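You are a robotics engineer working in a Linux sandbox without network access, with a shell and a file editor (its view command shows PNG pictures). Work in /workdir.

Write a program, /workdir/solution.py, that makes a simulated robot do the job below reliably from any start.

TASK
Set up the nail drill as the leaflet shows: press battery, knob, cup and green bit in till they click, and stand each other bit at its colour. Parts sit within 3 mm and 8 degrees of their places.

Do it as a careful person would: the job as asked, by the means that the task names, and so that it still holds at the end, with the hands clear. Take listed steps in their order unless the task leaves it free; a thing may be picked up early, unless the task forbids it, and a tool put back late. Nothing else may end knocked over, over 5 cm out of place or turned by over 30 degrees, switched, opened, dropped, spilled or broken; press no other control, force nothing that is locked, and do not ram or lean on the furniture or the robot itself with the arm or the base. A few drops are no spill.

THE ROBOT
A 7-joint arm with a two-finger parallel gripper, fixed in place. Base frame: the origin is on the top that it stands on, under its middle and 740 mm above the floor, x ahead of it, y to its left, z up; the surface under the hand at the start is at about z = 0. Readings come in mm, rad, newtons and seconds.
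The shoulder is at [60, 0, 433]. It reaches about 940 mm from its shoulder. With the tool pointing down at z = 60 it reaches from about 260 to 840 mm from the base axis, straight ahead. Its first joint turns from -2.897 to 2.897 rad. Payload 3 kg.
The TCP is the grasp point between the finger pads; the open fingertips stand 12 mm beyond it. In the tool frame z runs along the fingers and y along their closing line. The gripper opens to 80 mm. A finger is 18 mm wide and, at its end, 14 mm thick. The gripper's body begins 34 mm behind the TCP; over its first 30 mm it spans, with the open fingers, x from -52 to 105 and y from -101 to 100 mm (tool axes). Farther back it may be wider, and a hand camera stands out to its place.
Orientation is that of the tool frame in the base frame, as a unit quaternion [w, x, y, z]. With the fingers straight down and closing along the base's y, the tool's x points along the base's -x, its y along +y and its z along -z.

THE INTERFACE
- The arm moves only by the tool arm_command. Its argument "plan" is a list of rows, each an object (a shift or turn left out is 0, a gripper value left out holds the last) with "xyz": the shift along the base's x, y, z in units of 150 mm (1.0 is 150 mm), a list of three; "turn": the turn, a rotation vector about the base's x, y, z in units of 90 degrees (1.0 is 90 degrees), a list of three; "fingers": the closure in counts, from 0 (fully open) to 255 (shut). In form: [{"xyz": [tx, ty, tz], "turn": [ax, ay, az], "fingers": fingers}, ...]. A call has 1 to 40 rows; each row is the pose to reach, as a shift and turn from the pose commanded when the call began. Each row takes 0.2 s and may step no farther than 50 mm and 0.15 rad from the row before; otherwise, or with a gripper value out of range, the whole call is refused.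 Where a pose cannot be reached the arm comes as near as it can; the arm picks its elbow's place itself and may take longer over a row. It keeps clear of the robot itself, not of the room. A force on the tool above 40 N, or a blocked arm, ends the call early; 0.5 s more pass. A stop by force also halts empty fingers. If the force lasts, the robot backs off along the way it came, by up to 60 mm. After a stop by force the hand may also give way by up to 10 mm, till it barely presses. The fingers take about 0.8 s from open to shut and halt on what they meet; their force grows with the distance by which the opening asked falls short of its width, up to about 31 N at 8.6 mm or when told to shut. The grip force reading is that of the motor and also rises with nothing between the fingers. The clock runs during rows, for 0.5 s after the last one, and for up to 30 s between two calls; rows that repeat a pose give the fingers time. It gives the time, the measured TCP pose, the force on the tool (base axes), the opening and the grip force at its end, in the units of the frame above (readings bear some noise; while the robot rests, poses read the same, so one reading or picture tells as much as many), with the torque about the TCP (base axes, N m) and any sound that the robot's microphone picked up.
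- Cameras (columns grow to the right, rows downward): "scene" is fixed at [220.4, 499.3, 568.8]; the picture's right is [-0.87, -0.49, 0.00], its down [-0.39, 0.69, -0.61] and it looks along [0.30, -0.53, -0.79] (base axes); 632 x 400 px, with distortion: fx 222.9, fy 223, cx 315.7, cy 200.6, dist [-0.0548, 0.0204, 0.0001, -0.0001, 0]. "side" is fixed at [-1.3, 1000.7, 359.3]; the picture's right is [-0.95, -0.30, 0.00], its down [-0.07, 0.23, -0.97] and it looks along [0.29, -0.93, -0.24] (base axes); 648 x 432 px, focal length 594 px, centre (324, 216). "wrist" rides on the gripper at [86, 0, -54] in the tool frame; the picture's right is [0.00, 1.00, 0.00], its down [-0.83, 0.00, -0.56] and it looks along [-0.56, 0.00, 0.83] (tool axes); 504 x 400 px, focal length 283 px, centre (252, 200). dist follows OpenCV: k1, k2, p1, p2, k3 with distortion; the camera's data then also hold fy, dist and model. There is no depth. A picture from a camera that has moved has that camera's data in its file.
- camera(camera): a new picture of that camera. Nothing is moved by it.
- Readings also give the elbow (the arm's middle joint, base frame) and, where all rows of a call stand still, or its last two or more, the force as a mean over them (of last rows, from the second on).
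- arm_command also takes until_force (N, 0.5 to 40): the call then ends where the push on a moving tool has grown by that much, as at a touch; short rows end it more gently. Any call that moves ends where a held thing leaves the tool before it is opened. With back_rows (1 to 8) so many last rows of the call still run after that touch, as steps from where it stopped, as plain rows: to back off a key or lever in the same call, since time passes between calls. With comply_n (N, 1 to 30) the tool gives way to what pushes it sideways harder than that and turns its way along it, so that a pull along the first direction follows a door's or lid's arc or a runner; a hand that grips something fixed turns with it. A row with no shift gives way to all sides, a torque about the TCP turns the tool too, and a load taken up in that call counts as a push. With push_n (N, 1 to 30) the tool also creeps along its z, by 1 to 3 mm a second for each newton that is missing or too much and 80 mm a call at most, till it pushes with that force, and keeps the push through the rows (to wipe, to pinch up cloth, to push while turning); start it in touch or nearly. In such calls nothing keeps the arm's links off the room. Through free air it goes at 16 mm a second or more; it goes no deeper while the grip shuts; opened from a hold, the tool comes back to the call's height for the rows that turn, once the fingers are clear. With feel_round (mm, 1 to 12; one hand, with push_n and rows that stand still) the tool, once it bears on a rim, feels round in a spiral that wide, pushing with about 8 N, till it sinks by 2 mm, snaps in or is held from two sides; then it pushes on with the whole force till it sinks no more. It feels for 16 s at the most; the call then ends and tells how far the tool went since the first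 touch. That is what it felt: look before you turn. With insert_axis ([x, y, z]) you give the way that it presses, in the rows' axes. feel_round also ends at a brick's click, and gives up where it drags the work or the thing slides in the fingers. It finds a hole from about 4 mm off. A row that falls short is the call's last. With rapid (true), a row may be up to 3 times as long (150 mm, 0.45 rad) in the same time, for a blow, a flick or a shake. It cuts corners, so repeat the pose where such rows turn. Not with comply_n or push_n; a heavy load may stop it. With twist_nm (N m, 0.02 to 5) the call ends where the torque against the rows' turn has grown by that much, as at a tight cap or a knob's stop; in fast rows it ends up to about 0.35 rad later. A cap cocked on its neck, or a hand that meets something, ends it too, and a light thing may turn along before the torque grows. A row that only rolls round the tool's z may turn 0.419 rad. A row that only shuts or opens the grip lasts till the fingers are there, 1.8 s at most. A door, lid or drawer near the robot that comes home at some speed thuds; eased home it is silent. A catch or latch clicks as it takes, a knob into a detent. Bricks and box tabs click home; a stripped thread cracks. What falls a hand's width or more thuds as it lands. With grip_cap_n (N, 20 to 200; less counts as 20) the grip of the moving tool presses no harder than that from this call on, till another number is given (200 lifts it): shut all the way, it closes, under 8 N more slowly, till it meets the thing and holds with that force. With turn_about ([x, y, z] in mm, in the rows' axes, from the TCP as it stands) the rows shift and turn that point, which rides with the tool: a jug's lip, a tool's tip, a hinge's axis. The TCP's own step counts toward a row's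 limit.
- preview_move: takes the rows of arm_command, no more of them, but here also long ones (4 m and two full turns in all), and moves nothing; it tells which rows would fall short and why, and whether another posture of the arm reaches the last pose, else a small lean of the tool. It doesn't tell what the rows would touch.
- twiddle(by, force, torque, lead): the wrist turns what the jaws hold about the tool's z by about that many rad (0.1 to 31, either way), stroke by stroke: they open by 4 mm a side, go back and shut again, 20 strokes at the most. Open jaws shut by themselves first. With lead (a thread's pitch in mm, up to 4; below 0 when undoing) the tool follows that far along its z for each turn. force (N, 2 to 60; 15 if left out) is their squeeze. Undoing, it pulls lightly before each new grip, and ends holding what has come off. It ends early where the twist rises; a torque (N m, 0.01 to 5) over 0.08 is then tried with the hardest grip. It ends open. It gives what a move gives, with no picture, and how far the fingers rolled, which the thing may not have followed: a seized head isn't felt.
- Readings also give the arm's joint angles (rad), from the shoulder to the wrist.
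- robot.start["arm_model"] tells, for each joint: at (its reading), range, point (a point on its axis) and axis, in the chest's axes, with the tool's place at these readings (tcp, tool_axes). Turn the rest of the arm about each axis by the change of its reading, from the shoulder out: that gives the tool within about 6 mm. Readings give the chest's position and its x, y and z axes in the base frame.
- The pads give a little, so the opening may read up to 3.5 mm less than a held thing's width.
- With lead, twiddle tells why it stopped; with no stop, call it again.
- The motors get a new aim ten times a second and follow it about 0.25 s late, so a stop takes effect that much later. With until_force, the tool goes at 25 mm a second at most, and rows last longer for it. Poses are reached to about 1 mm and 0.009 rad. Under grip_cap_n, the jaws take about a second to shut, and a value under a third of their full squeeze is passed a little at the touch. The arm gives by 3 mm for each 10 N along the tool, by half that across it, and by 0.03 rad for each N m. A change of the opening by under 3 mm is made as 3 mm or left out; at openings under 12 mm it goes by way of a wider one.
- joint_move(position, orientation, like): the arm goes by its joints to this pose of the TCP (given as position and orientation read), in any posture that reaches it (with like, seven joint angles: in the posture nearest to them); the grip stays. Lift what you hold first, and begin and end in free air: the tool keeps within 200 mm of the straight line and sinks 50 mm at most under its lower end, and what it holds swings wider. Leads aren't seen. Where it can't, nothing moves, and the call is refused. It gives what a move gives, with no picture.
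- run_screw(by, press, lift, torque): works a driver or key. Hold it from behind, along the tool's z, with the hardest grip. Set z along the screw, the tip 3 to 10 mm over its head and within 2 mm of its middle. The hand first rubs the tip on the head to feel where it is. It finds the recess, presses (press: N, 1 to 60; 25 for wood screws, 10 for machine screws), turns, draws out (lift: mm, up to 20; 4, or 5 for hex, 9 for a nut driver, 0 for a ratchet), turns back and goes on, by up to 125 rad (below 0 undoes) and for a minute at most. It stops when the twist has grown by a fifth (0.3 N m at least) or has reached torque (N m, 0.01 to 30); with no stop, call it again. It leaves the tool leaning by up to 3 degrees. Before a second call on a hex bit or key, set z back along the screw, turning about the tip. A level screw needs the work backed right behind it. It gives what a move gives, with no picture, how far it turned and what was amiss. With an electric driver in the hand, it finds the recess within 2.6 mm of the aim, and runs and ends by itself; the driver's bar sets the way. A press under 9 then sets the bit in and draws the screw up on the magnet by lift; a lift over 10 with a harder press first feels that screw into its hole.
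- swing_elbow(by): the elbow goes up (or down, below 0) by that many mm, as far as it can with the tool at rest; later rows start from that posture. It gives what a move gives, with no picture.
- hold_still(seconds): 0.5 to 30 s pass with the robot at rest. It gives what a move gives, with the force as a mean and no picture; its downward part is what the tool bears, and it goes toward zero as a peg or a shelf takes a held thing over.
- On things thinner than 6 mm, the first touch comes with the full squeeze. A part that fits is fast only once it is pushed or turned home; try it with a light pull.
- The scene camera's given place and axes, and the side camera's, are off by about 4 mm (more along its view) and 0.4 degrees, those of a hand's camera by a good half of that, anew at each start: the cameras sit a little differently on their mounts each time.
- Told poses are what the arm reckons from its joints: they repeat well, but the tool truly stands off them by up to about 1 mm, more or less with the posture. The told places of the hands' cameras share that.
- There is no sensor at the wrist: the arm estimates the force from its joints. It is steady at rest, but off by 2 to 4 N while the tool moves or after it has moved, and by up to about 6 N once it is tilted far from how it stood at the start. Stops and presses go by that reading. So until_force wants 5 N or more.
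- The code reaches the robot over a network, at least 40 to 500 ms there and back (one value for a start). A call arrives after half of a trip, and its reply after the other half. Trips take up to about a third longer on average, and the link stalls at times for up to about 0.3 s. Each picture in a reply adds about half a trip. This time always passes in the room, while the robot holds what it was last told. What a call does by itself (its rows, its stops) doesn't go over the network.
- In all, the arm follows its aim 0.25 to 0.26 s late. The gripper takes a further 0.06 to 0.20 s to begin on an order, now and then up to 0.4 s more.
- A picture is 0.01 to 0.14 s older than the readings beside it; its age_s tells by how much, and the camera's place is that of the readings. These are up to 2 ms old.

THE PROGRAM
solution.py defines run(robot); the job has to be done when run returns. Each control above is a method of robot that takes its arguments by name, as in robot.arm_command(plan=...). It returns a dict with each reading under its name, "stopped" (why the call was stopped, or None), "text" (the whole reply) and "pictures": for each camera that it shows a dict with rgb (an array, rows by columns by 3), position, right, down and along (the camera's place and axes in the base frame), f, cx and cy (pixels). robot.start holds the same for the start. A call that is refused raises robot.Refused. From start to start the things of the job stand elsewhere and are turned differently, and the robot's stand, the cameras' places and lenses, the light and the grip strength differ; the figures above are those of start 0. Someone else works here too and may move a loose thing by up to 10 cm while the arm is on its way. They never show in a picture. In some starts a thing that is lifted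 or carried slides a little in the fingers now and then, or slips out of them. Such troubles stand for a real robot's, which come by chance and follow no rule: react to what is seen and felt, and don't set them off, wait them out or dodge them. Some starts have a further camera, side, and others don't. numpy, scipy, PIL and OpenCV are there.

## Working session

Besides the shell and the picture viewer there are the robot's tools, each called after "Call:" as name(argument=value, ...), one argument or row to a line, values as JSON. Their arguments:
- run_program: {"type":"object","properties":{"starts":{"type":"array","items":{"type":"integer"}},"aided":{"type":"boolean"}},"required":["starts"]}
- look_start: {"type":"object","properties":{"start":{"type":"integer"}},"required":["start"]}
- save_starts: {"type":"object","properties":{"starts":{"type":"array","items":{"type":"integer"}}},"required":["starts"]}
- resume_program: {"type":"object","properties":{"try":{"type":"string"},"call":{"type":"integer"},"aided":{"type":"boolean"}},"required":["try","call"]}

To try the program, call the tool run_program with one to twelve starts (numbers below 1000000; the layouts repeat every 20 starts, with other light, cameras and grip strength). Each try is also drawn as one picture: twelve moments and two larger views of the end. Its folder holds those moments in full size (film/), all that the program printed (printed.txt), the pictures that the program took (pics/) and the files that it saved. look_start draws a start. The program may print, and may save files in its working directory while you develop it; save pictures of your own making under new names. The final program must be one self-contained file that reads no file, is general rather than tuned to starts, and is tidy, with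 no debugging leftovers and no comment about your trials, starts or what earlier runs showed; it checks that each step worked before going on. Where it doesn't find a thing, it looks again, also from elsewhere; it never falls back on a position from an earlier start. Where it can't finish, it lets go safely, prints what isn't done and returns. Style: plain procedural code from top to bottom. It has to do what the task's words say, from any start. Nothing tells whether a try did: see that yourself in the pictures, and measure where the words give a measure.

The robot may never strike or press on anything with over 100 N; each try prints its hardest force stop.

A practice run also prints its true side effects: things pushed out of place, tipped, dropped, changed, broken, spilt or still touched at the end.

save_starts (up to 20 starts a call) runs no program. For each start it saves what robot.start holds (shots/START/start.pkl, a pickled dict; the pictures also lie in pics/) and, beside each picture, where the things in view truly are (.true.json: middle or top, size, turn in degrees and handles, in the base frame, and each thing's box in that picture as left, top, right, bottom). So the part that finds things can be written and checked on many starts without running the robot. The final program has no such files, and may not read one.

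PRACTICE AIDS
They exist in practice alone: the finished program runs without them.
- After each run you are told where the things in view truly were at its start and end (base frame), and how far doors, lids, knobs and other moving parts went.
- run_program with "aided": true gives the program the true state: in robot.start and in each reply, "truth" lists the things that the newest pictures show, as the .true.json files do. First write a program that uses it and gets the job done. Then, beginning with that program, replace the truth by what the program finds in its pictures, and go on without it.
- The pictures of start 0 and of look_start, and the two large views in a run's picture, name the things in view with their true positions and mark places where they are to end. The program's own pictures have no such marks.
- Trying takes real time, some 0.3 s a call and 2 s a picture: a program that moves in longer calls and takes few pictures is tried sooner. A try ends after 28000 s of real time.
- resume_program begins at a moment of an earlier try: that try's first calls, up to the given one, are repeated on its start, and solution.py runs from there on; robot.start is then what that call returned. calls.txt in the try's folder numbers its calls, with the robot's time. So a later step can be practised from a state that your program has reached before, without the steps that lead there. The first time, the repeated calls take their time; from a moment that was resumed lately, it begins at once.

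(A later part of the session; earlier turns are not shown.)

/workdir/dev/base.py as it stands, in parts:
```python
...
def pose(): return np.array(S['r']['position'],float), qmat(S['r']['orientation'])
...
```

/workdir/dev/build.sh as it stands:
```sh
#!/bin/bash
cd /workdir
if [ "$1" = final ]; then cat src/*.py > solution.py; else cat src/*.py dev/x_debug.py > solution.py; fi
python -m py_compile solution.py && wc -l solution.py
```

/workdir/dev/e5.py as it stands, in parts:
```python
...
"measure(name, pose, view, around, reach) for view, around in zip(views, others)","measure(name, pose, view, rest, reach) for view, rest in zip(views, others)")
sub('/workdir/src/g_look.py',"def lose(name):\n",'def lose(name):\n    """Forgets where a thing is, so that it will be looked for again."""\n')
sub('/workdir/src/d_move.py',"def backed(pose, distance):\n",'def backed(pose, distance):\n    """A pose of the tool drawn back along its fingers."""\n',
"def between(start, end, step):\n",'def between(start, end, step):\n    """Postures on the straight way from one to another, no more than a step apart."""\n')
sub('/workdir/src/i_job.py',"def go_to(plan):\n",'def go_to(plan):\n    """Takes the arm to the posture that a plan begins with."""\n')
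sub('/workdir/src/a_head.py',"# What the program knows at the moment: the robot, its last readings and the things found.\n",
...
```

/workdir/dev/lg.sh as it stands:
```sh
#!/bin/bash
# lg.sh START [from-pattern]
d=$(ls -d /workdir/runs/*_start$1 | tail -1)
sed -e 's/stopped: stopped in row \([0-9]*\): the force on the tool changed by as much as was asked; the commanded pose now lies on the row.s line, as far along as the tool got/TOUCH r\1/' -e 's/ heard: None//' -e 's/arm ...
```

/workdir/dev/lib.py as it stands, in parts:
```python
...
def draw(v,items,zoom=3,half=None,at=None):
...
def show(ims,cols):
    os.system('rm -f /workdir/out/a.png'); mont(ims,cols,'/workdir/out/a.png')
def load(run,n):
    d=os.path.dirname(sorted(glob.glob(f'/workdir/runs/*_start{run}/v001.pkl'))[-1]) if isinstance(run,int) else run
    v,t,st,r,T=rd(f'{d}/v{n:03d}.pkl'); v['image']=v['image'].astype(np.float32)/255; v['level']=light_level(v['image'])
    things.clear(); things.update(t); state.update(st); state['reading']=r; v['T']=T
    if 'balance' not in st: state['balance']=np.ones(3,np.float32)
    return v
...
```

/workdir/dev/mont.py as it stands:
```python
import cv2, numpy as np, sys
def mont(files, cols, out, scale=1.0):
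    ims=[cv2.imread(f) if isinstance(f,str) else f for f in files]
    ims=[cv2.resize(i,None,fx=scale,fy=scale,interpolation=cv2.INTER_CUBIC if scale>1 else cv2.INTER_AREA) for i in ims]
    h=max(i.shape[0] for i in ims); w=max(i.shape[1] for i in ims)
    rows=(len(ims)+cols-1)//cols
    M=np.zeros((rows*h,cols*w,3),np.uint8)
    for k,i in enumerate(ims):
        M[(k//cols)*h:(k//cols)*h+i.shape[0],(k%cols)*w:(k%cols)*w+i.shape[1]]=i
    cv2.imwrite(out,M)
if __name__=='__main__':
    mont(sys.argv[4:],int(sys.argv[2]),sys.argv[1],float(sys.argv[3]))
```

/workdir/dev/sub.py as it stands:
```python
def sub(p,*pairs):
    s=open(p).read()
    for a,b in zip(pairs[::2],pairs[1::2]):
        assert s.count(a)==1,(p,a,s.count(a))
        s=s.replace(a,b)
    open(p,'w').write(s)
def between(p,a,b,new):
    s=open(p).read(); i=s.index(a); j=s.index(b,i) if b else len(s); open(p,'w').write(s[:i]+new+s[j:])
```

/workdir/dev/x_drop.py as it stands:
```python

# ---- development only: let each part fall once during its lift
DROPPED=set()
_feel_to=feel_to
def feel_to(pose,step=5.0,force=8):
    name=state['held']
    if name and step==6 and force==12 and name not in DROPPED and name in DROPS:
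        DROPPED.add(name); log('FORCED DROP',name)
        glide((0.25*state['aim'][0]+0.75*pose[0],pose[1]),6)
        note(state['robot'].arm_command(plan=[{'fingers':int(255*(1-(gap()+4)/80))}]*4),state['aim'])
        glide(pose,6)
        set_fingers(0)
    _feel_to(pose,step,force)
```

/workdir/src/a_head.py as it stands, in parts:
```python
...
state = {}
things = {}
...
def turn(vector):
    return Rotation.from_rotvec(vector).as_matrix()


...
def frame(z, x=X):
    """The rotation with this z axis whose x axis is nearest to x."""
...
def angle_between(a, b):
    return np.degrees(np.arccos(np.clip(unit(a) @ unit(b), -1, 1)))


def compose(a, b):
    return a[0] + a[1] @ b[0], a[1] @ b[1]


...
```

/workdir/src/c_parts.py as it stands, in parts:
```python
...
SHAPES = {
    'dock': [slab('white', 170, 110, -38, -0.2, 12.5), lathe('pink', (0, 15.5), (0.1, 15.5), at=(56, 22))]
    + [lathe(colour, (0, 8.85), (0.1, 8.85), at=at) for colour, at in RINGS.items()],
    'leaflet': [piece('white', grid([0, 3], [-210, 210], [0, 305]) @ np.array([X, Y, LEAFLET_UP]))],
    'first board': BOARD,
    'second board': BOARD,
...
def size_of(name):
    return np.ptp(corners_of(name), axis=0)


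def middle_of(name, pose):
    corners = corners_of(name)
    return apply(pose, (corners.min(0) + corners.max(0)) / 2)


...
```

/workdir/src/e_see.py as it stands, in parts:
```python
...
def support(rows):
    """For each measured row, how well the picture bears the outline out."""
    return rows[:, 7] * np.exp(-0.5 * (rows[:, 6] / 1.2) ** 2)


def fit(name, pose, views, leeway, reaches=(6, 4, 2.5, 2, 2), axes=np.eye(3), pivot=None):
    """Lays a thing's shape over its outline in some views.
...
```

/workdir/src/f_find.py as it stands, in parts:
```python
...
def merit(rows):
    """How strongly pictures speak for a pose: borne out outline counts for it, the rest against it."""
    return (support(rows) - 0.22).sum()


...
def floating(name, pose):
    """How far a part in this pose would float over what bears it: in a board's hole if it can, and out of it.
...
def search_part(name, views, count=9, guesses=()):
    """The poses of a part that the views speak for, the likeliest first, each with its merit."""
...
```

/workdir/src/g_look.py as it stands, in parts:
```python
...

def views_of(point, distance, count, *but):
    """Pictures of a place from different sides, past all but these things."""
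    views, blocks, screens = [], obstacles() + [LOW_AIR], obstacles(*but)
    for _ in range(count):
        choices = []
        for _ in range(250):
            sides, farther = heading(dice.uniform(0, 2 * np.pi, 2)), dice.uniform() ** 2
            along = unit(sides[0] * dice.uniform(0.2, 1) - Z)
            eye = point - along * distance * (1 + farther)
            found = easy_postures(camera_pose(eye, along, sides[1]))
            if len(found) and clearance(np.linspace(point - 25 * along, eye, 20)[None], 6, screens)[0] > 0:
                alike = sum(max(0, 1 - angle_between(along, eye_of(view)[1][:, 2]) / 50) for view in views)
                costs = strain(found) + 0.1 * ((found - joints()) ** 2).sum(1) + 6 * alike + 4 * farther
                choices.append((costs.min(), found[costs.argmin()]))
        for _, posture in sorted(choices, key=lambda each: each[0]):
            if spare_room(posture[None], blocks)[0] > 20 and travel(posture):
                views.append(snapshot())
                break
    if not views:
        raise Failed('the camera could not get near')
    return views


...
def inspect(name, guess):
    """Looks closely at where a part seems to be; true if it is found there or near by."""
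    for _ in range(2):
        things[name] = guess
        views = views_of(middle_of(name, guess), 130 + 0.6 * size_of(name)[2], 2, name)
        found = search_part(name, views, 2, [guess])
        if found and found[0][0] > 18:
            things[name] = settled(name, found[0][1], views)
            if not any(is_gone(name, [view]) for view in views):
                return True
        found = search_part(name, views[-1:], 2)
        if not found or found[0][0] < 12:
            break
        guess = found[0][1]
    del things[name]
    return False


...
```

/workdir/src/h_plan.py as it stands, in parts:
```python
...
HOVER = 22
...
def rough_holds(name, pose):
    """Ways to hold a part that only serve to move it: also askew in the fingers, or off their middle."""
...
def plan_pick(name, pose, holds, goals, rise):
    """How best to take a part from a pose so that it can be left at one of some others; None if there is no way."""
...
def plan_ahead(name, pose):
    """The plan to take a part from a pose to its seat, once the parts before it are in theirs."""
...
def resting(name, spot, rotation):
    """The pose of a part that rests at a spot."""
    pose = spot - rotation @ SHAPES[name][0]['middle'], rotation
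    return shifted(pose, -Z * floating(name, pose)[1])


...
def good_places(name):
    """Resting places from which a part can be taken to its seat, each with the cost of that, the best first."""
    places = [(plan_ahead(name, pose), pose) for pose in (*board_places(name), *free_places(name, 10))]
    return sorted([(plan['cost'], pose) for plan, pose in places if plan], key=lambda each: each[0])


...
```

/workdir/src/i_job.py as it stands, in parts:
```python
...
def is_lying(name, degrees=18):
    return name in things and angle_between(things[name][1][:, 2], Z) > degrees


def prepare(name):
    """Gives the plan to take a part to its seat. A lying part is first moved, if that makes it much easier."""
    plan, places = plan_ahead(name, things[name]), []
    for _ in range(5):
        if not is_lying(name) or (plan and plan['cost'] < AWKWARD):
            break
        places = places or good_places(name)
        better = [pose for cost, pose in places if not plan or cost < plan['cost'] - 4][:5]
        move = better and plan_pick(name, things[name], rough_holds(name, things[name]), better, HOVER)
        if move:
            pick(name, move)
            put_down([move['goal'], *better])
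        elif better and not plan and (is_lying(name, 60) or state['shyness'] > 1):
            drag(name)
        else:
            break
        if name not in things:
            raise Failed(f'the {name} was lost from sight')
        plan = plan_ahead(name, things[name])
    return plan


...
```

```bash
cd /workdir; dev/lg.sh 326 | grep -v "plan_pick.*False\|REFUSED\|grasped grip" | grep -B7 -A3 "dock is not\|40 N" | cut -c1-180; echo ......; dev/lg.sh 326 "FORCED DROP yellow" | grep -v "plan_pick.*False\|REFUSED\|grasped grip\|refine"| cut -c1-180 | head -40
```

```text
734s plan_pick handpiece v104 c440 cost 5.4 slant 75 skew 0 at [285.9 246.4 33.5] open 34 q [0.8 0.4 0. 2.7 1.8 0.3 1. ] goal [251.2 126.5 44.2]
734s prepare handpiece v104 c440 
746s refine handpiece v105 c446 [317.8 321.3 32.6] err [0. -0.1 1.2] tilt 91:90
748s refine handpiece v106 c448 [317.8 321.3 32.3] err [0. 0. 1.] tilt 91:90
750s refine handpiece v107 c450 [317.7 321.3 31.9] err [-0.1 -0. 0.9] tilt 91:90
756s measure_hold v108 c455 grip@[-0.3 -0.3 3.3] tip@[77.3 1.2 22.9] slant 75.9 side -1.0 gap 17.3 err [-0.4 0.4 0.8] tilt 90:90
756s pick handpiece v108 c455 
770s refine dock RAISED Failed('the dock is not where it was') v 109 call 463
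773s place handpiece RAISED Failed('the dock is not where it was') v 109 call 464
798s survey v115 c481 cpu4 [50, 15, -20, -55, -90, 85]
810s refine dock v117 c487 [311.2 123.7 40.1] err [0.2 0.7 0.1] tilt 0:0
810s measure_dock v117 c487 [0.1 0.8 -1.9] err [0.2 0.7 0.1] tilt 0:0
--
1488s survey v206 c921 [50, 15, -20, -55, -90, 85]
1501s inspect blue v208 c928 (True, 'err [0.1 -0.1 -0.2] tilt 100:101')
1501s take_stock v208 c928 cpu5 
1501s plan_pick blue v208 c928 cpu5 cost 8.8 slant 68 skew 0 at [191.7 -131. 36. ] open 26 q [-1.1 0.4 0.5 2.8 -1.2 0.7 0.3] goal [315.8 -113.5 30.9]
1539s refine blue v209 c933 [158.7 -141.4 30.7] err [0.3 -0.6 -0.7] tilt 101:101
1541s refine blue v210 c935 [158.9 -141.4 32. ] err [0.4 -0.6 0.1] tilt 102:101
1543s refine blue v211 c937 [158.8 -141.4 31.1] err [0.4 -0.6 -0.4] tilt 101:101
1544s call 939 stopped: stopped in row 7: the force on the tool passed its limit at 40 N (the readings are from after the stop); the commanded pose is now the measured one F [-1.1,
1552s measure_hold v212 c944 grip@[-4.9 -0.1 10.4] tip@[25.8 -0.2 22.5] slant 68.5 side 0.1 gap 10.5 err [0.7 -0. -0.8] tilt 101:101
1552s pick blue v212 c944 
1560s call 948 TOUCH r9 F [-1.6, 2.4, 0.1] at [348.2, -122.6, 35.8] gap 10.5
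......
1712s FORCED DROP yellow
1718s pick yellow RAISED Failed('the yellow slipped out of the fingers') v 232 call 1044
1732s survey v238 c1057 [50, 15, -20, -55, -90, 85]
1749s inspect yellow v240 c1065 cpu4 (True, 'err [-0.4 -0. -0.2] tilt 90:90')
1749s take_stock v240 c1065 cpu7 
1749s plan_pick yellow v240 c1065 cost 19.5 slant -53 skew 0 at [313.3 -158.8 36. ] open 24 q [-0.8 0.5 0.1 2.4 0.3 0.8 -3. ] goal [369.8 136.6 22.4]
1749s prepare yellow v240 c1065 cpu28 
1792s call 1077 TOUCH r6 F [-1.2, 1.7, -2.5] at [313.3, -158.2, 35.2] gap 24.1
1799s measure_hold v244 c1082 grip@[5. 0.2 9.9] tip@[-24. 0.2 32.8] slant -51.7 side 0.1 gap 8.8 err [-1. 0.7 0.5] tilt 89:90
1799s pick yellow v244 c1082 
1799s place yellow RAISED Failed('the hand has no room') v 244 call 1082
1804s call 1086 TOUCH r10 F [-2.6, 0.8, -1.7] at [313.6, -157.5, 35.9] gap 8.8
1825s inspect yellow v246 c1097 (True, 'err [-0.3 0.5 -0.2] tilt 90:90')
1825s put_down v246 c1097 cpu4 
1825s plan_pick yellow v246 c1097 cost 21.8 slant -53 skew -0 at [314. -158.4 36. ] open 24 q [-0.8 0.5 0.1 2.4 0.3 0.8 -3. ] goal [369.8 136.6 22.4]
1825s prepare yellow v246 c1097 cpu24 
1866s call 1110 TOUCH r6 F [-2.1, -0.1, -2.2] at [314.8, -158.4, 35.3] gap 23.8
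1874s measure_hold v250 c1115 grip@[5. 0.2 10. ] tip@[-24. 0.2 33.1] slant -51.5 side 0.0 gap 8.8 err [-0.7 0.1 -0.1] tilt 89:89
1874s pick yellow v250 c1115 
1874s place yellow RAISED Failed('the hand has no room') v 250 call 1115
1874s measure_hold v251 c1116 grip@[5. 0.1 10.1] tip@[-24. 0.1 33.1] slant -51.6 side 0.0 gap 8.8 err [-0.6 0.2 -0.2] tilt 89:89
1874s place yellow RAISED Failed('the hand has no room') v 251 call 1116
1878s call 1119 TOUCH r10 F [-2.5, 3.1, -1.9] at [314.2, -158.2, 35.8] gap 8.8
1905s inspect yellow v253 c1133 cpu4 (True, 'err [0.2 -0.4 -0.2] tilt 90:90')
1905s put_down v253 c1133 cpu4 
1905s plan_pick yellow v253 c1133 cost 21.5 slant -53 skew -0 at [314.2 -158.5 36. ] open 24 q [-0.8 0.5 0.1 2.4 0.3 0.8 -3. ] goal [369.8 136.6 22.4]
1905s prepare yellow v253 c1133 cpu23 
1945s call 1145 TOUCH r6 F [-1.2, 1.6, -1.7] at [314.6, -158.5, 35.3] gap 23.8
1952s measure_hold v257 c1150 grip@[4.7 -0.1 10.5] tip@[-24.6 -0.1 33.1] slant -52.3 side -0.0 gap 8.8 err [0.1 0.4 -0.1] tilt 90:90
1952s pick yellow v257 c1150 
1965s measure_hold v258 c1157 grip@[4.5 0. 10.2] tip@[-24.5 0. 33.1] slant -51.7 side -0.0 gap 8.8 err [0.4 0.6 0.4] tilt 1:0
1967s measure_hold v259 c1159 grip@[4.7 0. 10.5] tip@[-24.5 0. 33.2] slant -52.2 side 0.0 gap 8.8 err [0.3 -0.2 -0.2] tilt 0:1
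1969s measure_hold v260 c1161 grip@[4.7 0. 10.5] tip@[-24.5 0. 33.2] slant -52.2 side 0.0 gap 8.8 err [0.2 -0.2 -0.5] tilt 0:1
1976s push_in yellow v260 c1165 True left [0.1 0.3 0.1] F [-3.3, 1.1, 7.2] 
1981s offset_from_seat yellow v261 c1169 2.7364652106054166 err [-0.1 -0.2 -0.2] tilt 0:0
1995s offset_from_seat yellow v263 c1177 -0.3148186041249659 err [-0.1 -0.2 -0.2] tilt 0:0
1995s place yellow v263 c1177 cpu6 
2006s measure_dock v265 c1184 [0.1 0.8 -1.9] err [0.2 0.7 0.2] tilt 0:0
```

```bash
cd /workdir; dev/lg.sh 333 | grep -v "plan_pick.*False\|REFUSED\|grasped grip" | grep -B7 -A3 "black is not\|40 N" | cut -c1-180; echo ......; dev/lg.sh 339 "FORCED DROP battery" | grep -v "plan_pick.*False\|REFUSED\|grasped grip\|refine"| cut -c1-180 | head -48
```

```text
354s plan_drag battery v52 c189 [196.6 393.1 51.7] z [-0. 0. -1.] shift [30.3 17.5 0. ]
369s refine battery v53 c193 [196.7 393. 76.5] err [0.7 -0.1 -1.3] tilt 180:0
369s call 194 TOUCH r4 F [-0.7, 0.7, 1.4] at [197.4, 392.5, 90.2] gap 10.9
382s inspect battery v55 c201 (True, 'err [0.6 0.5 -0.7] tilt 180:0')
382s drag battery v55 c201 cpu7 
382s plan_drag battery v55 c201 [196.6 393.4 51.5] z [-0. 0. -1.] shift [30.3 17.5 0. ]
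392s refine battery v56 c205 [196.7 392.9 76.5] err [0.8 -0.2 -1.4] tilt 180:0
392s call 206 stopped: stopped in row 4: the force on the tool passed its limit at 40 N (the readings are from after the stop); the commanded pose is now the measured one F [-0.3, 
404s inspect battery v58 c212 (True, 'err [0.3 0.1 -0.8] tilt 0:0')
404s drag battery v58 c212 cpu6 
404s plan_pick battery v58 c212 cost 0.9 slant 0 skew -0 at [196.4 393.1 71.4] open 35 q [0.9 0.4 0.3 2.6 -0.5 0.2 -3.4] goal [344.3 168.6 13.7]
--
1079s place green v149 c631 cpu4 
1079s plan_pick black v149 c631 cpu7 cost 10.7 slant 49 skew 12 at [273.4 -22.8 17. ] open 22 q [-0.8 0.5 0.4 2.7 -0.2 0.5 0.4] goal [304.2 338.3 21.7]
1126s refine black v150 c640 [237.4 -10.5 0.9] err [-0.1 0.3 -0.8] tilt 81:82
1129s refine black v151 c642 [237.4 -10.6 0.9] err [-0.1 0.3 -0.6] tilt 81:82
1131s refine black v152 c644 [237.5 -10.8 0.5] err [-0. 0.2 -0.8] tilt 80:82
1131s call 645 TOUCH r3 F [-0.5, -0.8, 0.3] at [274.0, -23.4, 20.1] gap 23.7
1133s call 646 TOUCH r3 F [-0.4, -1.1, 0.6] at [274.1, -23.5, 20.1] gap 23.7
1141s pick black RAISED Failed('the black is not where it was') v 152 call 650
1141s prepare black RAISED Failed('the black is not where it was') v 152 call 650
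1159s survey v158 c665 [50, 15, -20, -55, -90, 85]
1172s inspect black v160 c671 cpu4 (True, 'err [-0.2 -0.2 1.9] tilt 88:82')
1172s take_stock v160 c671 cpu8 
......
235s FORCED DROP battery
242s pick battery RAISED Failed('the battery slipped out of the fingers') v 33 call 127
264s survey v39 c143 [50, 15, -20, -55, -90, -125]
276s inspect battery v41 c150 (True, 'err [0. 0. -0.3] tilt 0:0')
276s take_stock v41 c150 cpu5 
276s plan_pick battery v41 c150 cost 2.2 slant -0 skew 0 at [365.1 84.1 71.8] open 35 q [1.1 0.3 -0.5 2.8 1.2 0.2 -2. ] goal [226.4 -144.9 14.1]
276s prepare battery v41 c150 
298s measure_hold v45 c165 grip@[0.3 0. 4.1] tip@[-0.2 -0.2 52.1] slant -0.6 side 0.3 gap 20.8 err [-0.7 2.3 -0.4] tilt 0:0
298s pick battery v45 c165 
308s measure_hold v46 c170 grip@[0.6 -0.2 4.6] tip@[1.1 -0.3 52.6] slant 0.6 side 0.2 gap 20.8 err [1.8 -0.7 -0.4] tilt 1:0
311s measure_hold v47 c172 grip@[0.4 0.2 4.2] tip@[0.6 0.2 52.2] slant 0.1 side 0.0 gap 20.8 err [1.1 0.1 -0.2] tilt 0:1
313s measure_hold v48 c174 grip@[0.4 -0. 4.2] tip@[0.6 -0. 52.2] slant 0.2 side 0.0 gap 20.8 err [1.1 -0.7 -0.5] tilt 0:0
316s call 177 TOUCH r6 F [-0.1, -0.1, 0.2] at [226.6, -145.5, 90.4] gap 20.8
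321s push_in battery v48 c180 False left [0.2 -0.3 23.2] F [1.6, -1.6, 6.8] 
322s measure_hold v49 c182 grip@[-0.7 0.1 2.2] tip@[6.7 1.4 49.7] slant 8.9 side -1.6 gap 20.8 err [0.2 1.6 1.6] tilt 9:0
326s place battery RAISED Failed('the hand has no room to put the battery in') v 49 call 183
337s joint_move call 189 stopped: the held thing left the tool; the commanded pose is now the measured one F [0.0, -1.8, -0.4] at [395.5, 293.1, 100.1] gap 0.0
339s put_down RAISED Failed('the battery slipped out of the fingers') v 49 call 189
362s survey v55 c205 [50, 15, -20, -55, -90, -125]
381s offset_from_seat battery v57 c212 None err [-193.5 -392.7 25.5] tilt 0:90
394s inspect battery v59 c220 (True, 'err [-1.1 0.4 -0.3] tilt 89:90')
394s take_stock v59 c220 cpu14 
394s plan_pick battery v59 c220 cost 10.9 slant 37 skew 0 at [429.4 228.7 20.4] open 35 q [-0.1 0.8 0.2 2.2 1. 0.8 0.3] goal [226.5 -144.7 14.7]
394s prepare battery v59 c220 
416s measure_hold v63 c235 grip@[-1.8 -0. 5.3] tip@[29.7 -0.3 41.6] slant 41.0 side 0.4 gap 20.8 err [-0.2 -0.1 -0.8] tilt 93:90
416s pick battery v63 c235 
416s place battery RAISED Failed('the hand has no room') v 63 call 235
416s measure_hold v64 c236 grip@[-1.6 0. 5.5] tip@[29.7 -0.3 41.8] slant 40.8 side 0.4 gap 20.8 err [-0.3 0.1 -0.9] tilt 93:90
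416s place battery RAISED Failed('the hand has no room') v 64 call 236
433s call 245 TOUCH r7 F [-0.5, 0.2, 0.4] at [494.4, 234.1, 52.1] gap 20.5
452s inspect battery v66 c256 (True, 'err [-0.9 0.5 -0.1] tilt 0:0')
452s put_down v66 c256 cpu4 
452s plan_pick battery v66 c256 cost 3.0 slant -0 skew 0 at [498.1 233.7 52. ] open 35 q [0.5 0.5 -0. 2.4 0. 0.3 -2.4] goal [226.5 -144.7 14.7]
452s prepare battery v66 c256 
473s measure_hold v70 c270 grip@[0.2 -0.5 4.3] tip@[-0.7 -0.6 52.2] slant -1.1 side 0.2 gap 20.8 err [-1.3 1.2 -0.4] tilt 1:0
473s pick battery v70 c270 
484s measure_hold v71 c278 grip@[0.4 0.3 4.6] tip@[0.5 0.2 52.6] slant 0.1 side 0.1 gap 20.8 err [0.2 0.3 0.3] tilt 1:1
487s measure_hold v72 c280 grip@[0.2 0.2 4. ] tip@[-0.4 0.1 52. ] slant -0.7 side 0.1 gap 20.8 err [0.5 -0.1 0.2] tilt 1:0
490s measure_hold v73 c282 grip@[0.2 0.1 3.9] tip@[-0.1 0.1 51.9] slant -0.4 side 0.0 gap 20.8 err [0.2 -0. -0.2] tilt 0:0
493s call 285 TOUCH r12 F [-0.5, 0.3, 1.8] at [227.4, -145.2, 81.8] gap 20.8
512s call 301 stopped: None heard: snap F [1.5, -1.4, 5.8] at [227.0, -145.4, 67.1] gap 20.8
513s push_in battery v73 c301 True left [0.2 -0.4 0.7] F [1.5, -1.4, 5.8] snap
519s offset_from_seat battery v74 c305 0.20786707332757715 err [-0.3 0.2 -0.7] tilt 0:0
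519s place battery v74 c305 cpu4 
519s plan_pick knob v74 c305 cpu5 cost 7.6 slant -0 skew -0 at [351.6 6.3 35.2] open 44 q [-0.4 0.4 0.1 2.7 -1.7 0. -0.4] goal [271.4 -178.5 40.5]
519s prepare knob v74 c305 cpu5 
546s FORCED DROP knob
552s pick knob RAISED Failed('the knob slipped out of the fingers') v 77 call 324
```

```bash
cd /workdir; dev/lg.sh 333 "FORCED DROP battery" | grep -v "plan_pick.*False\|REFUSED\|grasped grip" | head -8 | cut -c1-170;  dev/lg.sh 326 "dock is not" | grep -v "plan_pick.*False\|REFUSED\|grasped grip" | head -20 | cut -c1-170; cat > dev/t48.py <<'E'
exec(open('/workdir/dev/lib.py').read())
ims=[]
n='battery'
for k in (51,54,57):
    vs=[load(333,k),load(333,k+1)]; g=things[n]; T=vs[-1]['T'][n]
    f=search_part(n,vs,2,[g])
    for m,p in f: print(k,round(m),middle_of(n,p),angle_between(p[1][:,2],Z))
    p=f[0][1]
    if p[1][2,2]<0: p=compose(p,(2*SHAPES[n][0]['middle'],turn(X*np.pi)))
    for q in (p,compose(p,(2*SHAPES[n][0]['middle'],turn(X*np.pi)))):
        q,rows=fit(n,q,vs,(2,2,2,3,3,3),(3,2,2)); print('   ',q[1][2,2].round(),len(rows),merit(rows),support(rows).mean(),floating(n,q))
    for v in vs: ims.append(draw(v,[(n,p)],zoom=3,half=80))
show(ims,3)
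E
python dev/t48.py
```

```text
315s FORCED DROP battery
322s pick battery RAISED Failed('the battery slipped out of the fingers') v 44 call 169
343s survey v50 c184 [50, 15, -20, -55, -90, 85]
354s inspect battery v52 c189 (True, 'err [0.5 0.4 -0.6] tilt 179:0')
354s take_stock v52 c189 cpu7 
354s plan_drag battery v52 c189 [196.6 393.1 51.7] z [-0. 0. -1.] shift [30.3 17.5 0. ]
369s refine battery v53 c193 [196.7 393. 76.5] err [0.7 -0.1 -1.3] tilt 180:0
369s call 194 TOUCH r4 F [-0.7, 0.7, 1.4] at [197.4, 392.5, 90.2] gap 10.9
770s refine dock RAISED Failed('the dock is not where it was') v 109 call 463
773s place handpiece RAISED Failed('the dock is not where it was') v 109 call 464
798s survey v115 c481 cpu4 [50, 15, -20, -55, -90, 85]
810s refine dock v117 c487 [311.2 123.7 40.1] err [0.2 0.7 0.1] tilt 0:0
810s measure_dock v117 c487 [0.1 0.8 -1.9] err [0.2 0.7 0.1] tilt 0:0
810s take_stock v117 c487 cpu9 
825s call 496 TOUCH r11 F [-1.9, -0.3, -0.5] at [104.4, 532.8, 14.5] gap 17.3
842s inspect handpiece v119 c506 cpu4 (True, 'err [-0.3 -0.6 0. ] tilt 90:90')
842s put_down v119 c506 cpu5 
842s plan_pick handpiece v119 c506 cost 7.7 slant 45 skew -0 at [104.4 531.1 16. ] open 34 q [0.2 1.2 0.8 2.3 -0.2 0. 1.5] goal [251.1 126.9 44.1]
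842s prepare handpiece v119 c506 
854s refine handpiece v120 c511 [37.5 579.3 10.1] err [-0.1 -0.8 -0.9] tilt 91:90
856s refine handpiece v121 c513 [37.7 579. 10.2] err [0.2 -1.1 -0.5] tilt 91:90
858s refine handpiece v122 c515 [37.8 578.9 10.3] err [0.2 -1.2 -0.4] tilt 91:90
864s measure_hold v123 c520 grip@[-2.8 -0.6 6.8] tip@[54.4 1.4 62.8] slant 45.6 side -1.4 gap 16.7 err [0.1 -0.5 -0.5] tilt 91:90
864s pick handpiece v123 c520 
881s refine dock v124 c528 [311.4 123.3 40.2] err [0.4 0.3 0.2] tilt 0:0
881s measure_hold v124 c528 grip@[-2.5 -0.8 7.1] tip@[55.1 0.9 62.5] slant 46.1 side -1.2 gap 16.7 err [-0.7 1. 0.5] tilt 1:1
884s refine dock v125 c530 [311.5 123.3 40.3] err [0.5 0.3 0.3] tilt 0:0
884s measure_hold v125 c530 grip@[-2.5 -0.9 7.4] tip@[55.1 0.7 62.9] slant 46.0 side -1.2 gap 16.7 err [-0.8 0.3 1. ] tilt 0:1
51 85 [196.55 393.38  48.19] 179.3551022440764
51 85 [196.55 393.38  48.19] 179.35400168760174
    1.0 328 127.2639085249181 0.6079997211125552 [-0.25 -0.25]
    -1.0 313 132.62591760547673 0.643724976375325 [-0.26 -0.26]
54 43 [196.56 393.47  48.21] 179.84374997671318
54 43 [196.56 393.47  48.22] 179.83808962069511
    1.0 399 88.78983458209444 0.442530913739585 [-0.07 -0.07]
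    -1.0 379 92.85055744221356 0.4649882782116452 [-0.07 -0.07]
57 172 [196.32 393.05  48.22] 0.1999206606956349
    1.0 396 221.47950164519287 0.7792916708211941 [-0.08 -0.08]
    -1.0 352 161.03446142942738 0.6774842654245096 [-0.2 -0.2]
```

View /workdir/out/a.png

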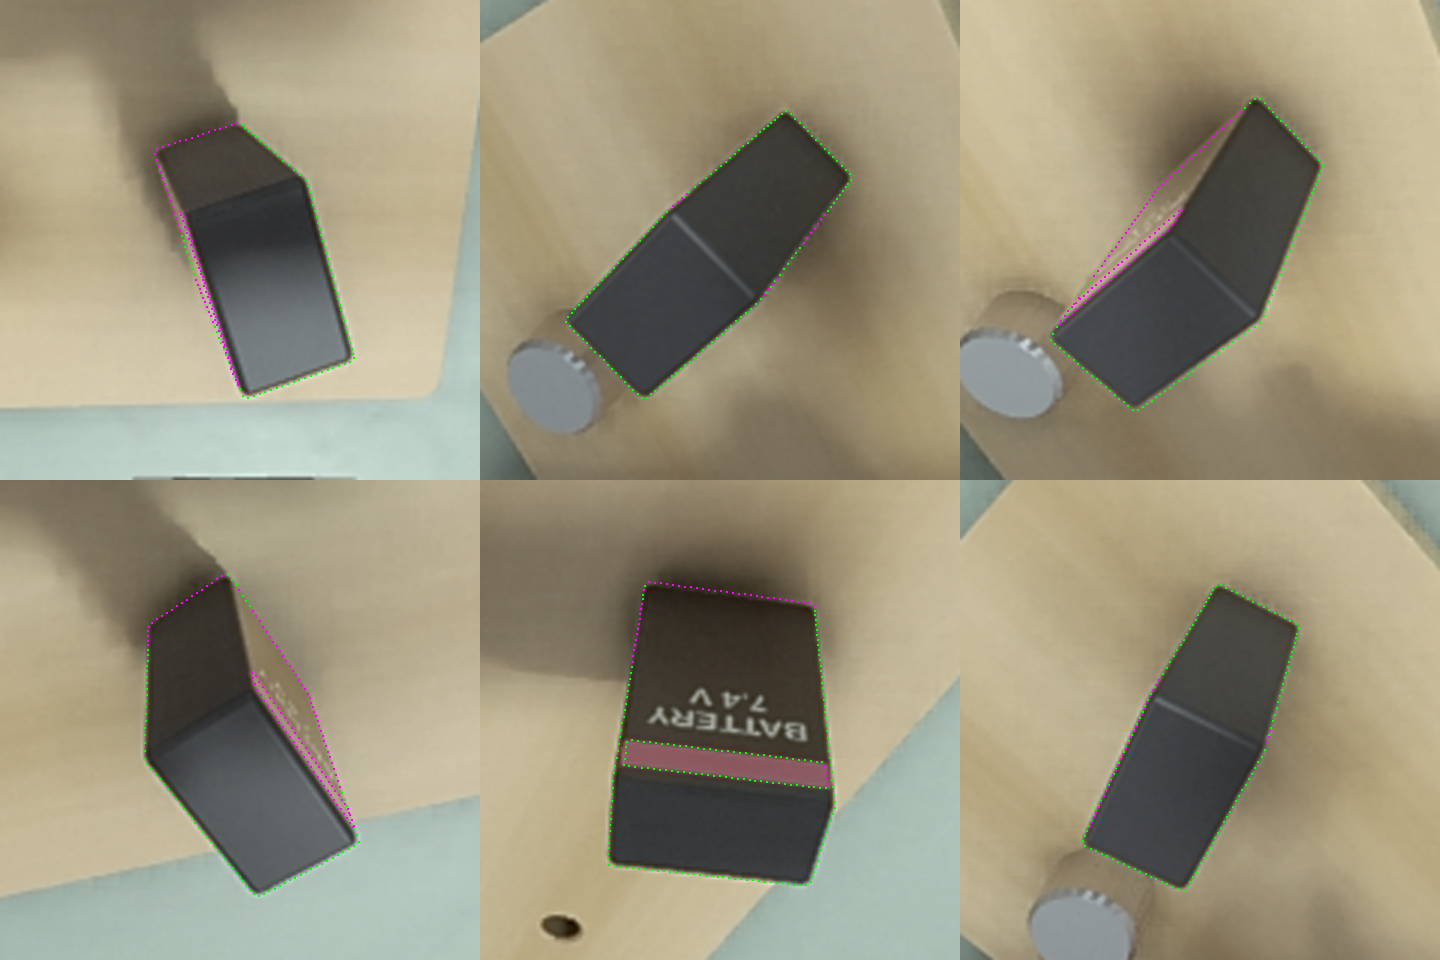

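```bash
cd /workdir; cat > dev/e7.py <<'E'
import sys; sys.path.insert(0,'/workdir/dev')
from sub import *
sub('/workdir/src/g_look.py',
'''def views_of(point, distance, count, *but):
    """Pictures of a place from different sides, past all but these things."""''',
'''def views_of(point, distance, count, *but, face=Z):
    """Pictures of a place from different sides, past all but these things, and not edge-on to a face."""''',
"""+ 6 * alike + 4 * farther
""","""+ 6 * alike + 4 * farther
                costs += 25 * max(0.45 - abs(along @ face), 0)
""",
"""        views = views_of(middle_of(name, guess), 130 + 0.6 * size_of(name)[2], 2, name)
""","""        face = guess[1][:, 1] if name == 'battery' else Z
        views = views_of(middle_of(name, guess), 130 + 0.6 * size_of(name)[2], 2, name, face=face)
""")
sub('/workdir/src/i_job.py',
"""    \"\"\"Gives the plan to take a part to its seat. A lying part is first moved, if that makes it much easier.\"\"\"""",
"""    \"\"\"Gives the plan to take a part to its seat.

    A lying part is first moved, if that makes it much easier. One that stands on its head is first laid down.
    \"\"\"""",
"""        places = places or good_places(name)
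        better = [pose for cost, pose in places if not plan or cost < plan['cost'] - 4][:5]
""","""        places, upended = places or good_places(name), is_lying(name, 150)
        better = [pose for cost, pose in places
                  if (not plan or cost < plan['cost'] - 4) and not (upended and pose[1][2, 2] > 0.9)][:5]
""",
"elif better and not plan and (is_lying","elif better and not plan and not upended and (is_lying")
E
python dev/e7.py; cat > dev/t49.py <<'E'
exec(open('/workdir/dev/lib.py').read())
for s,k in ((333,52),(339,41),(337,45)):
  for n in ('battery','knob','cup'):
    v=load(s,k); state['shyness']=0; state['seated']=[]
    if n not in things: continue
    p=things[n]; things[n]=resting(n,middle_of(n,p),frame(-Z,p[1][:,0])); t=time.time()
    plan=plan_ahead(n,things[n]); places=good_places(n)
    better=[q for c,q in places if q[1][2,2]<0.9][:5]
    move=better and plan_pick(n,things[n],rough_holds(n,things[n]),better,HOVER)
    print(s,n,plan and plan['cost'],[(round(c),round(q[1][2,2])) for c,q in places],move and move['cost'],round(time.time()-t),flush=True)
E
python dev/t49.py
```

```text
333 battery None [(0, 1), (0, 1), (0, 1), (0, 1), (0, 1), (11, 0), (12, 0), (12, 0), (12, 0)] None 6
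333 knob None [(7, 1), (7, 1), (7, 1), (7, 1), (7, 1), (10, 0), (10, 0), (10, 0)] 9.232926565655836 106
333 cup None [(6, 0), (6, 0), (7, 0), (7, 0), (7, 0), (7, 0), (8, 0), (8, 0), (8, 0), (13, 0)] None 93
339 battery None [(1, 1), (1, 1), (1, 1), (1, 1), (1, 1), (11, 0), (11, 0), (11, 0), (12, 0), (13, 0)] None 9
339 knob None [(7, 1), (7, 1), (7, 1), (7, 1), (7, 1), (10, 0), (10, 0), (10, 0), (10, 0), (12, 0)] 8.102782894936956 158
339 cup None [(6, 0), (6, 0), (7, 0), (7, 0), (7, 0), (7, 0), (7, 0), (7, 0), (8, 0), (8, 0)] 8.413287101764467 87
337 battery None [(0, 1), (0, 1), (0, 1), (0, 1), (0, 1), (10, 0)] None 6
Still running in the background as job /tmp/bash_jobs.1000/ea6730c090fe (pid 9308).
```

```bash
cd /workdir; kill -- -$(cat /tmp/bash_jobs.1000/ea6730c090fe/pid); dev/build.sh; cat dev/x_drop.py >> solution.py; echo "DROPS=set(PARTS)" >> solution.py
```

```text
1804 solution.py
```

Call:
run_program(
  starts=[357,359,341,352],
  aided=true,
)

```text
start 357: the program ran to its end; ended at 2627 s after 1318 calls; force stops 0; side effects: none; picture: runs/034_start357/film.png
truly, at the start (base frame, mm): nail drill dock middle [353.0, 196.0, 26.0], turned -76.0 degrees; drill handpiece middle [318.0, 383.0, 59.0], turned 97.0 degrees; polishing bit middle [320.0, -123.0, 28.0], turned 90.0 degrees; polishing bit middle [173.0, 23.0, 7.0], turned 78.0 degrees; polishing bit middle [359.0, -42.0, 29.0], turned 90.0 degrees; polishing bit middle [299.0, 36.0, 5.0], turned -69.0 degrees; drill battery pack middle [190.0, 438.0, 49.0], turned -63.0 degrees; speed knob middle [224.0, 367.0, 29.0], turned 97.0 degrees; handpiece cup middle [304.0, 457.0, 30.0], turned 97.0 degrees; polishing bit middle [235.0, -122.0, 30.0], turned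 90.0 degrees; nail drill parts board middle [254.0, 411.0, 10.0], turned -83.0 degrees; nail drill leaflet middle [559.0, 118.0, 133.0], turned -86.0 degrees
truly, at the end (base frame, mm): nail drill dock middle [353.0, 197.0, 26.0], turned -77.0 degrees; drill handpiece middle [388.0, 147.0, 99.0], turned -156.0 degrees; polishing bit middle [308.0, 235.0, 45.0], turned -125.0 degrees; polishing bit middle [315.0, 204.0, 46.0], turned 76.0 degrees; polishing bit middle [322.0, 173.0, 46.0], turned 164.0 degrees; polishing bit middle [335.0, 154.0, 45.0], turned 158.0 degrees; drill battery pack middle [362.0, 257.0, 44.0], turned 103.0 degrees; speed knob middle [373.0, 201.0, 49.0], turned 18.0 degrees; handpiece cup middle [388.0, 147.0, 50.0], turned -96.0 degrees; polishing bit middle [388.0, 147.0, 163.0], turned 75.0 degrees; nail drill leaflet middle [559.0, 118.0, 133.0], turned -86.0 degrees; nail drill parts board middle [280.0, -82.0, 10.0], turned -90.0 degrees
Trouble: the blue slipped out of the fingers.
Trouble: the battery slipped out of the fingers.
Trouble: the knob slipped out of the fingers.
Trouble: the cup slipped out of the fingers.
Trouble: the handpiece slipped out of the fingers.
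Trouble: the green slipped out of the fingers.
Trouble: the black slipped out of the fingers.
Trouble: the hand was held up on its way.
Trouble: the hand was held up on its way.
Trouble: the red slipped out of the fingers.
Trouble: the yellow slipped out of the fingers.
Trouble: the hand was held up on its way.
Trouble: the black is not where it was.
Trouble: the black is not where it was.
Trouble: the black is not where it was.
Not done: black
cpu 756 pictures 279

start 359: the program ran to its end; ended at 1975 s after 1101 calls; force stops 0; side effects: none; picture: runs/034_start359/film.png
truly, at the start (base frame, mm): nail drill dock middle [260.0, -196.0, 26.0], turned -35.0 degrees; drill handpiece middle [438.0, -35.0, 59.0], turned 62.0 degrees; polishing bit middle [54.0, -382.0, 28.0], turned 48.0 degrees; polishing bit middle [54.0, -209.0, 21.0], turned 168.0 degrees; polishing bit middle [137.0, -348.0, 29.0], turned 48.0 degrees; polishing bit middle [79.0, -295.0, 27.0], turned 48.0 degrees; drill battery pack middle [365.0, 83.0, 49.0], turned -98.0 degrees; speed knob middle [352.0, 5.0, 29.0], turned 62.0 degrees; handpiece cup middle [469.0, 33.0, 30.0], turned 62.0 degrees; polishing bit middle [-8.0, -324.0, 30.0], turned 48.0 degrees; nail drill parts board middle [52.0, -324.0, 10.0], turned -132.0 degrees; nail drill leaflet middle [435.0, -380.0, 133.0], turned -136.0 degrees
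truly, at the end (base frame, mm): nail drill dock middle [260.0, -196.0, 26.0], turned -35.0 degrees; drill handpiece middle [318.0, -210.0, 99.0], turned 1.0 degrees; polishing bit middle [200.0, -198.0, 45.0], turned 60.0 degrees; polishing bit middle [93.0, -141.0, 7.0], turned 1.0 degrees; polishing bit middle [253.0, -235.0, 46.0], turned -2.0 degrees; polishing bit middle [278.0, -253.0, 44.0], turned 15.0 degrees; drill battery pack middle [226.0, -145.0, 44.0], turned -35.0 degrees; speed knob middle [271.0, -179.0, 49.0], turned 171.0 degrees; handpiece cup middle [318.0, -210.0, 50.0], turned 81.0 degrees; polishing bit middle [318.0, -210.0, 163.0], turned -120.0 degrees; nail drill parts board middle [401.0, 24.0, 10.0], turned -118.0 degrees
Trouble: the battery slipped out of the fingers.
Trouble: the knob slipped out of the fingers.
Trouble: the cup slipped out of the fingers.
Trouble: the handpiece slipped out of the fingers.
Trouble: the green slipped out of the fingers.
Trouble: the green slipped out of the fingers.
Trouble: the black slipped out of the fingers.
Trouble: the hand has no room to put the black in.
Trouble: the red slipped out of the fingers.
Trouble: the yellow slipped out of the fingers.
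Trouble: the blue slipped out of the fingers.
Trouble: the hand has no room.
Trouble: the hand has no room.
Trouble: the hand has no room.
Trouble: the hand has no room.
Trouble: the hand has no room.
Trouble: the hand has no room.
Not done: blue
cpu 815 pictures 248

start 341: the program ran to its end; ended at 1123 s after 688 calls; force stops 0; side effects: none; picture: runs/034_start341/film.png
truly, at the start (base frame, mm): nail drill dock middle [371.0, -43.0, 26.0], turned 145.0 degrees; drill handpiece middle [558.0, 81.0, 59.0], turned 42.0 degrees; polishing bit middle [216.0, -249.0, 28.0], turned 47.0 degrees; polishing bit middle [240.0, -72.0, 7.0], turned 84.0 degrees; polishing bit middle [299.0, -216.0, 29.0], turned 47.0 degrees; polishing bit middle [242.0, -162.0, 27.0], turned 47.0 degrees; drill battery pack middle [531.0, 218.0, 49.0], turned -118.0 degrees; speed knob middle [492.0, 149.0, 29.0], turned 42.0 degrees; handpiece cup middle [611.0, 135.0, 30.0], turned 42.0 degrees; polishing bit middle [154.0, -189.0, 30.0], turned 47.0 degrees; nail drill leaflet middle [630.0, -172.0, 133.0], turned -132.0 degrees; nail drill parts board middle [545.0, 149.0, 10.0], turned -138.0 degrees; nail drill parts board middle [214.0, -191.0, 10.0], turned -133.0 degrees
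truly, at the end (base frame, mm): nail drill dock middle [371.0, -43.0, 26.0], turned 145.0 degrees; drill handpiece middle [312.0, -28.0, 99.0], turned -160.0 degrees; polishing bit middle [215.0, -250.0, 28.0], turned 47.0 degrees; polishing bit middle [258.0, -46.0, 7.0], turned -97.0 degrees; polishing bit middle [299.0, -218.0, 29.0], turned 47.0 degrees; polishing bit middle [243.0, -162.0, 27.0], turned 47.0 degrees; drill battery pack middle [404.0, -93.0, 44.0], turned 145.0 degrees; speed knob middle [359.0, -59.0, 49.0], turned -148.0 degrees; handpiece cup middle [312.0, -29.0, 50.0], turned -38.0 degrees; polishing bit middle [497.0, -285.0, 8.0], turned -148.0 degrees
Trouble: the blue slipped out of the fingers.
Trouble: the battery slipped out of the fingers.
Trouble: the knob slipped out of the fingers.
Trouble: the cup slipped out of the fingers.
Trouble: the handpiece slipped out of the fingers.
Trouble: the green slipped out of the fingers.
Trouble: the green slipped out of the fingers.
Trouble: the green or its place was not found.
Trouble: the green or its place was not found.
Trouble: the camera could not get near.
Trouble: the green or its place was not found.
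Trouble: the green or its place was not found.
Not done: green, black, red, blue, yellow
cpu 269 pictures 172

start 352: the program ran to its end; ended at 1417 s after 923 calls; force stops 0; side effects: none; picture: runs/034_start352/film.png
truly, at the start (base frame, mm): nail drill dock middle [430.0, -20.0, 26.0], turned 109.0 degrees; drill handpiece middle [590.0, 104.0, 59.0], turned 44.0 degrees; polishing bit middle [252.0, -218.0, 28.0], turned 42.0 degrees; polishing bit middle [232.0, -75.0, 29.0], turned 42.0 degrees; polishing bit middle [338.0, -193.0, 29.0], turned 42.0 degrees; polishing bit middle [285.0, -134.0, 27.0], turned 42.0 degrees; drill battery pack middle [558.0, 239.0, 49.0], turned -116.0 degrees; speed knob middle [521.0, 169.0, 29.0], turned 44.0 degrees; handpiece cup middle [660.0, 65.0, 20.0], turned -21.0 degrees; polishing bit middle [196.0, -154.0, 30.0], turned 42.0 degrees; nail drill parts board middle [574.0, 172.0, 10.0], turned -136.0 degrees; nail drill leaflet middle [533.0, -253.0, 133.0], turned -136.0 degrees; nail drill parts board middle [255.0, -161.0, 10.0], turned -138.0 degrees
truly, at the end (base frame, mm): nail drill dock middle [471.0, 21.0, 26.0], turned 109.0 degrees; drill handpiece middle [432.0, 66.0, 99.0], turned -139.0 degrees; polishing bit middle [520.0, -13.0, 45.0], turned 11.0 degrees; polishing bit middle [510.0, 18.0, 46.0], turned -172.0 degrees; polishing bit middle [500.0, 48.0, 46.0], turned 89.0 degrees; polishing bit middle [490.0, 78.0, 44.0], turned -170.0 degrees; drill battery pack middle [468.0, -39.0, 43.0], turned -72.0 degrees; speed knob middle [452.0, 15.0, 49.0], turned -47.0 degrees; handpiece cup middle [432.0, 67.0, 50.0], turned 124.0 degrees; polishing bit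 middle [432.0, 66.0, 163.0], turned 34.0 degrees
Trouble: the dock is not where it was.
Trouble: the battery slipped out of the fingers.
Trouble: the knob slipped out of the fingers.
Trouble: the second board is not where it was.
Trouble: the cup slipped out of the fingers.
Trouble: the handpiece slipped out of the fingers.
Trouble: the green slipped out of the fingers.
Trouble: the black slipped out of the fingers.
Trouble: the red slipped out of the fingers.
Trouble: the blue slipped out of the fingers.
Trouble: the yellow slipped out of the fingers.
The nail drill is set up.
cpu 328 pictures 226
```

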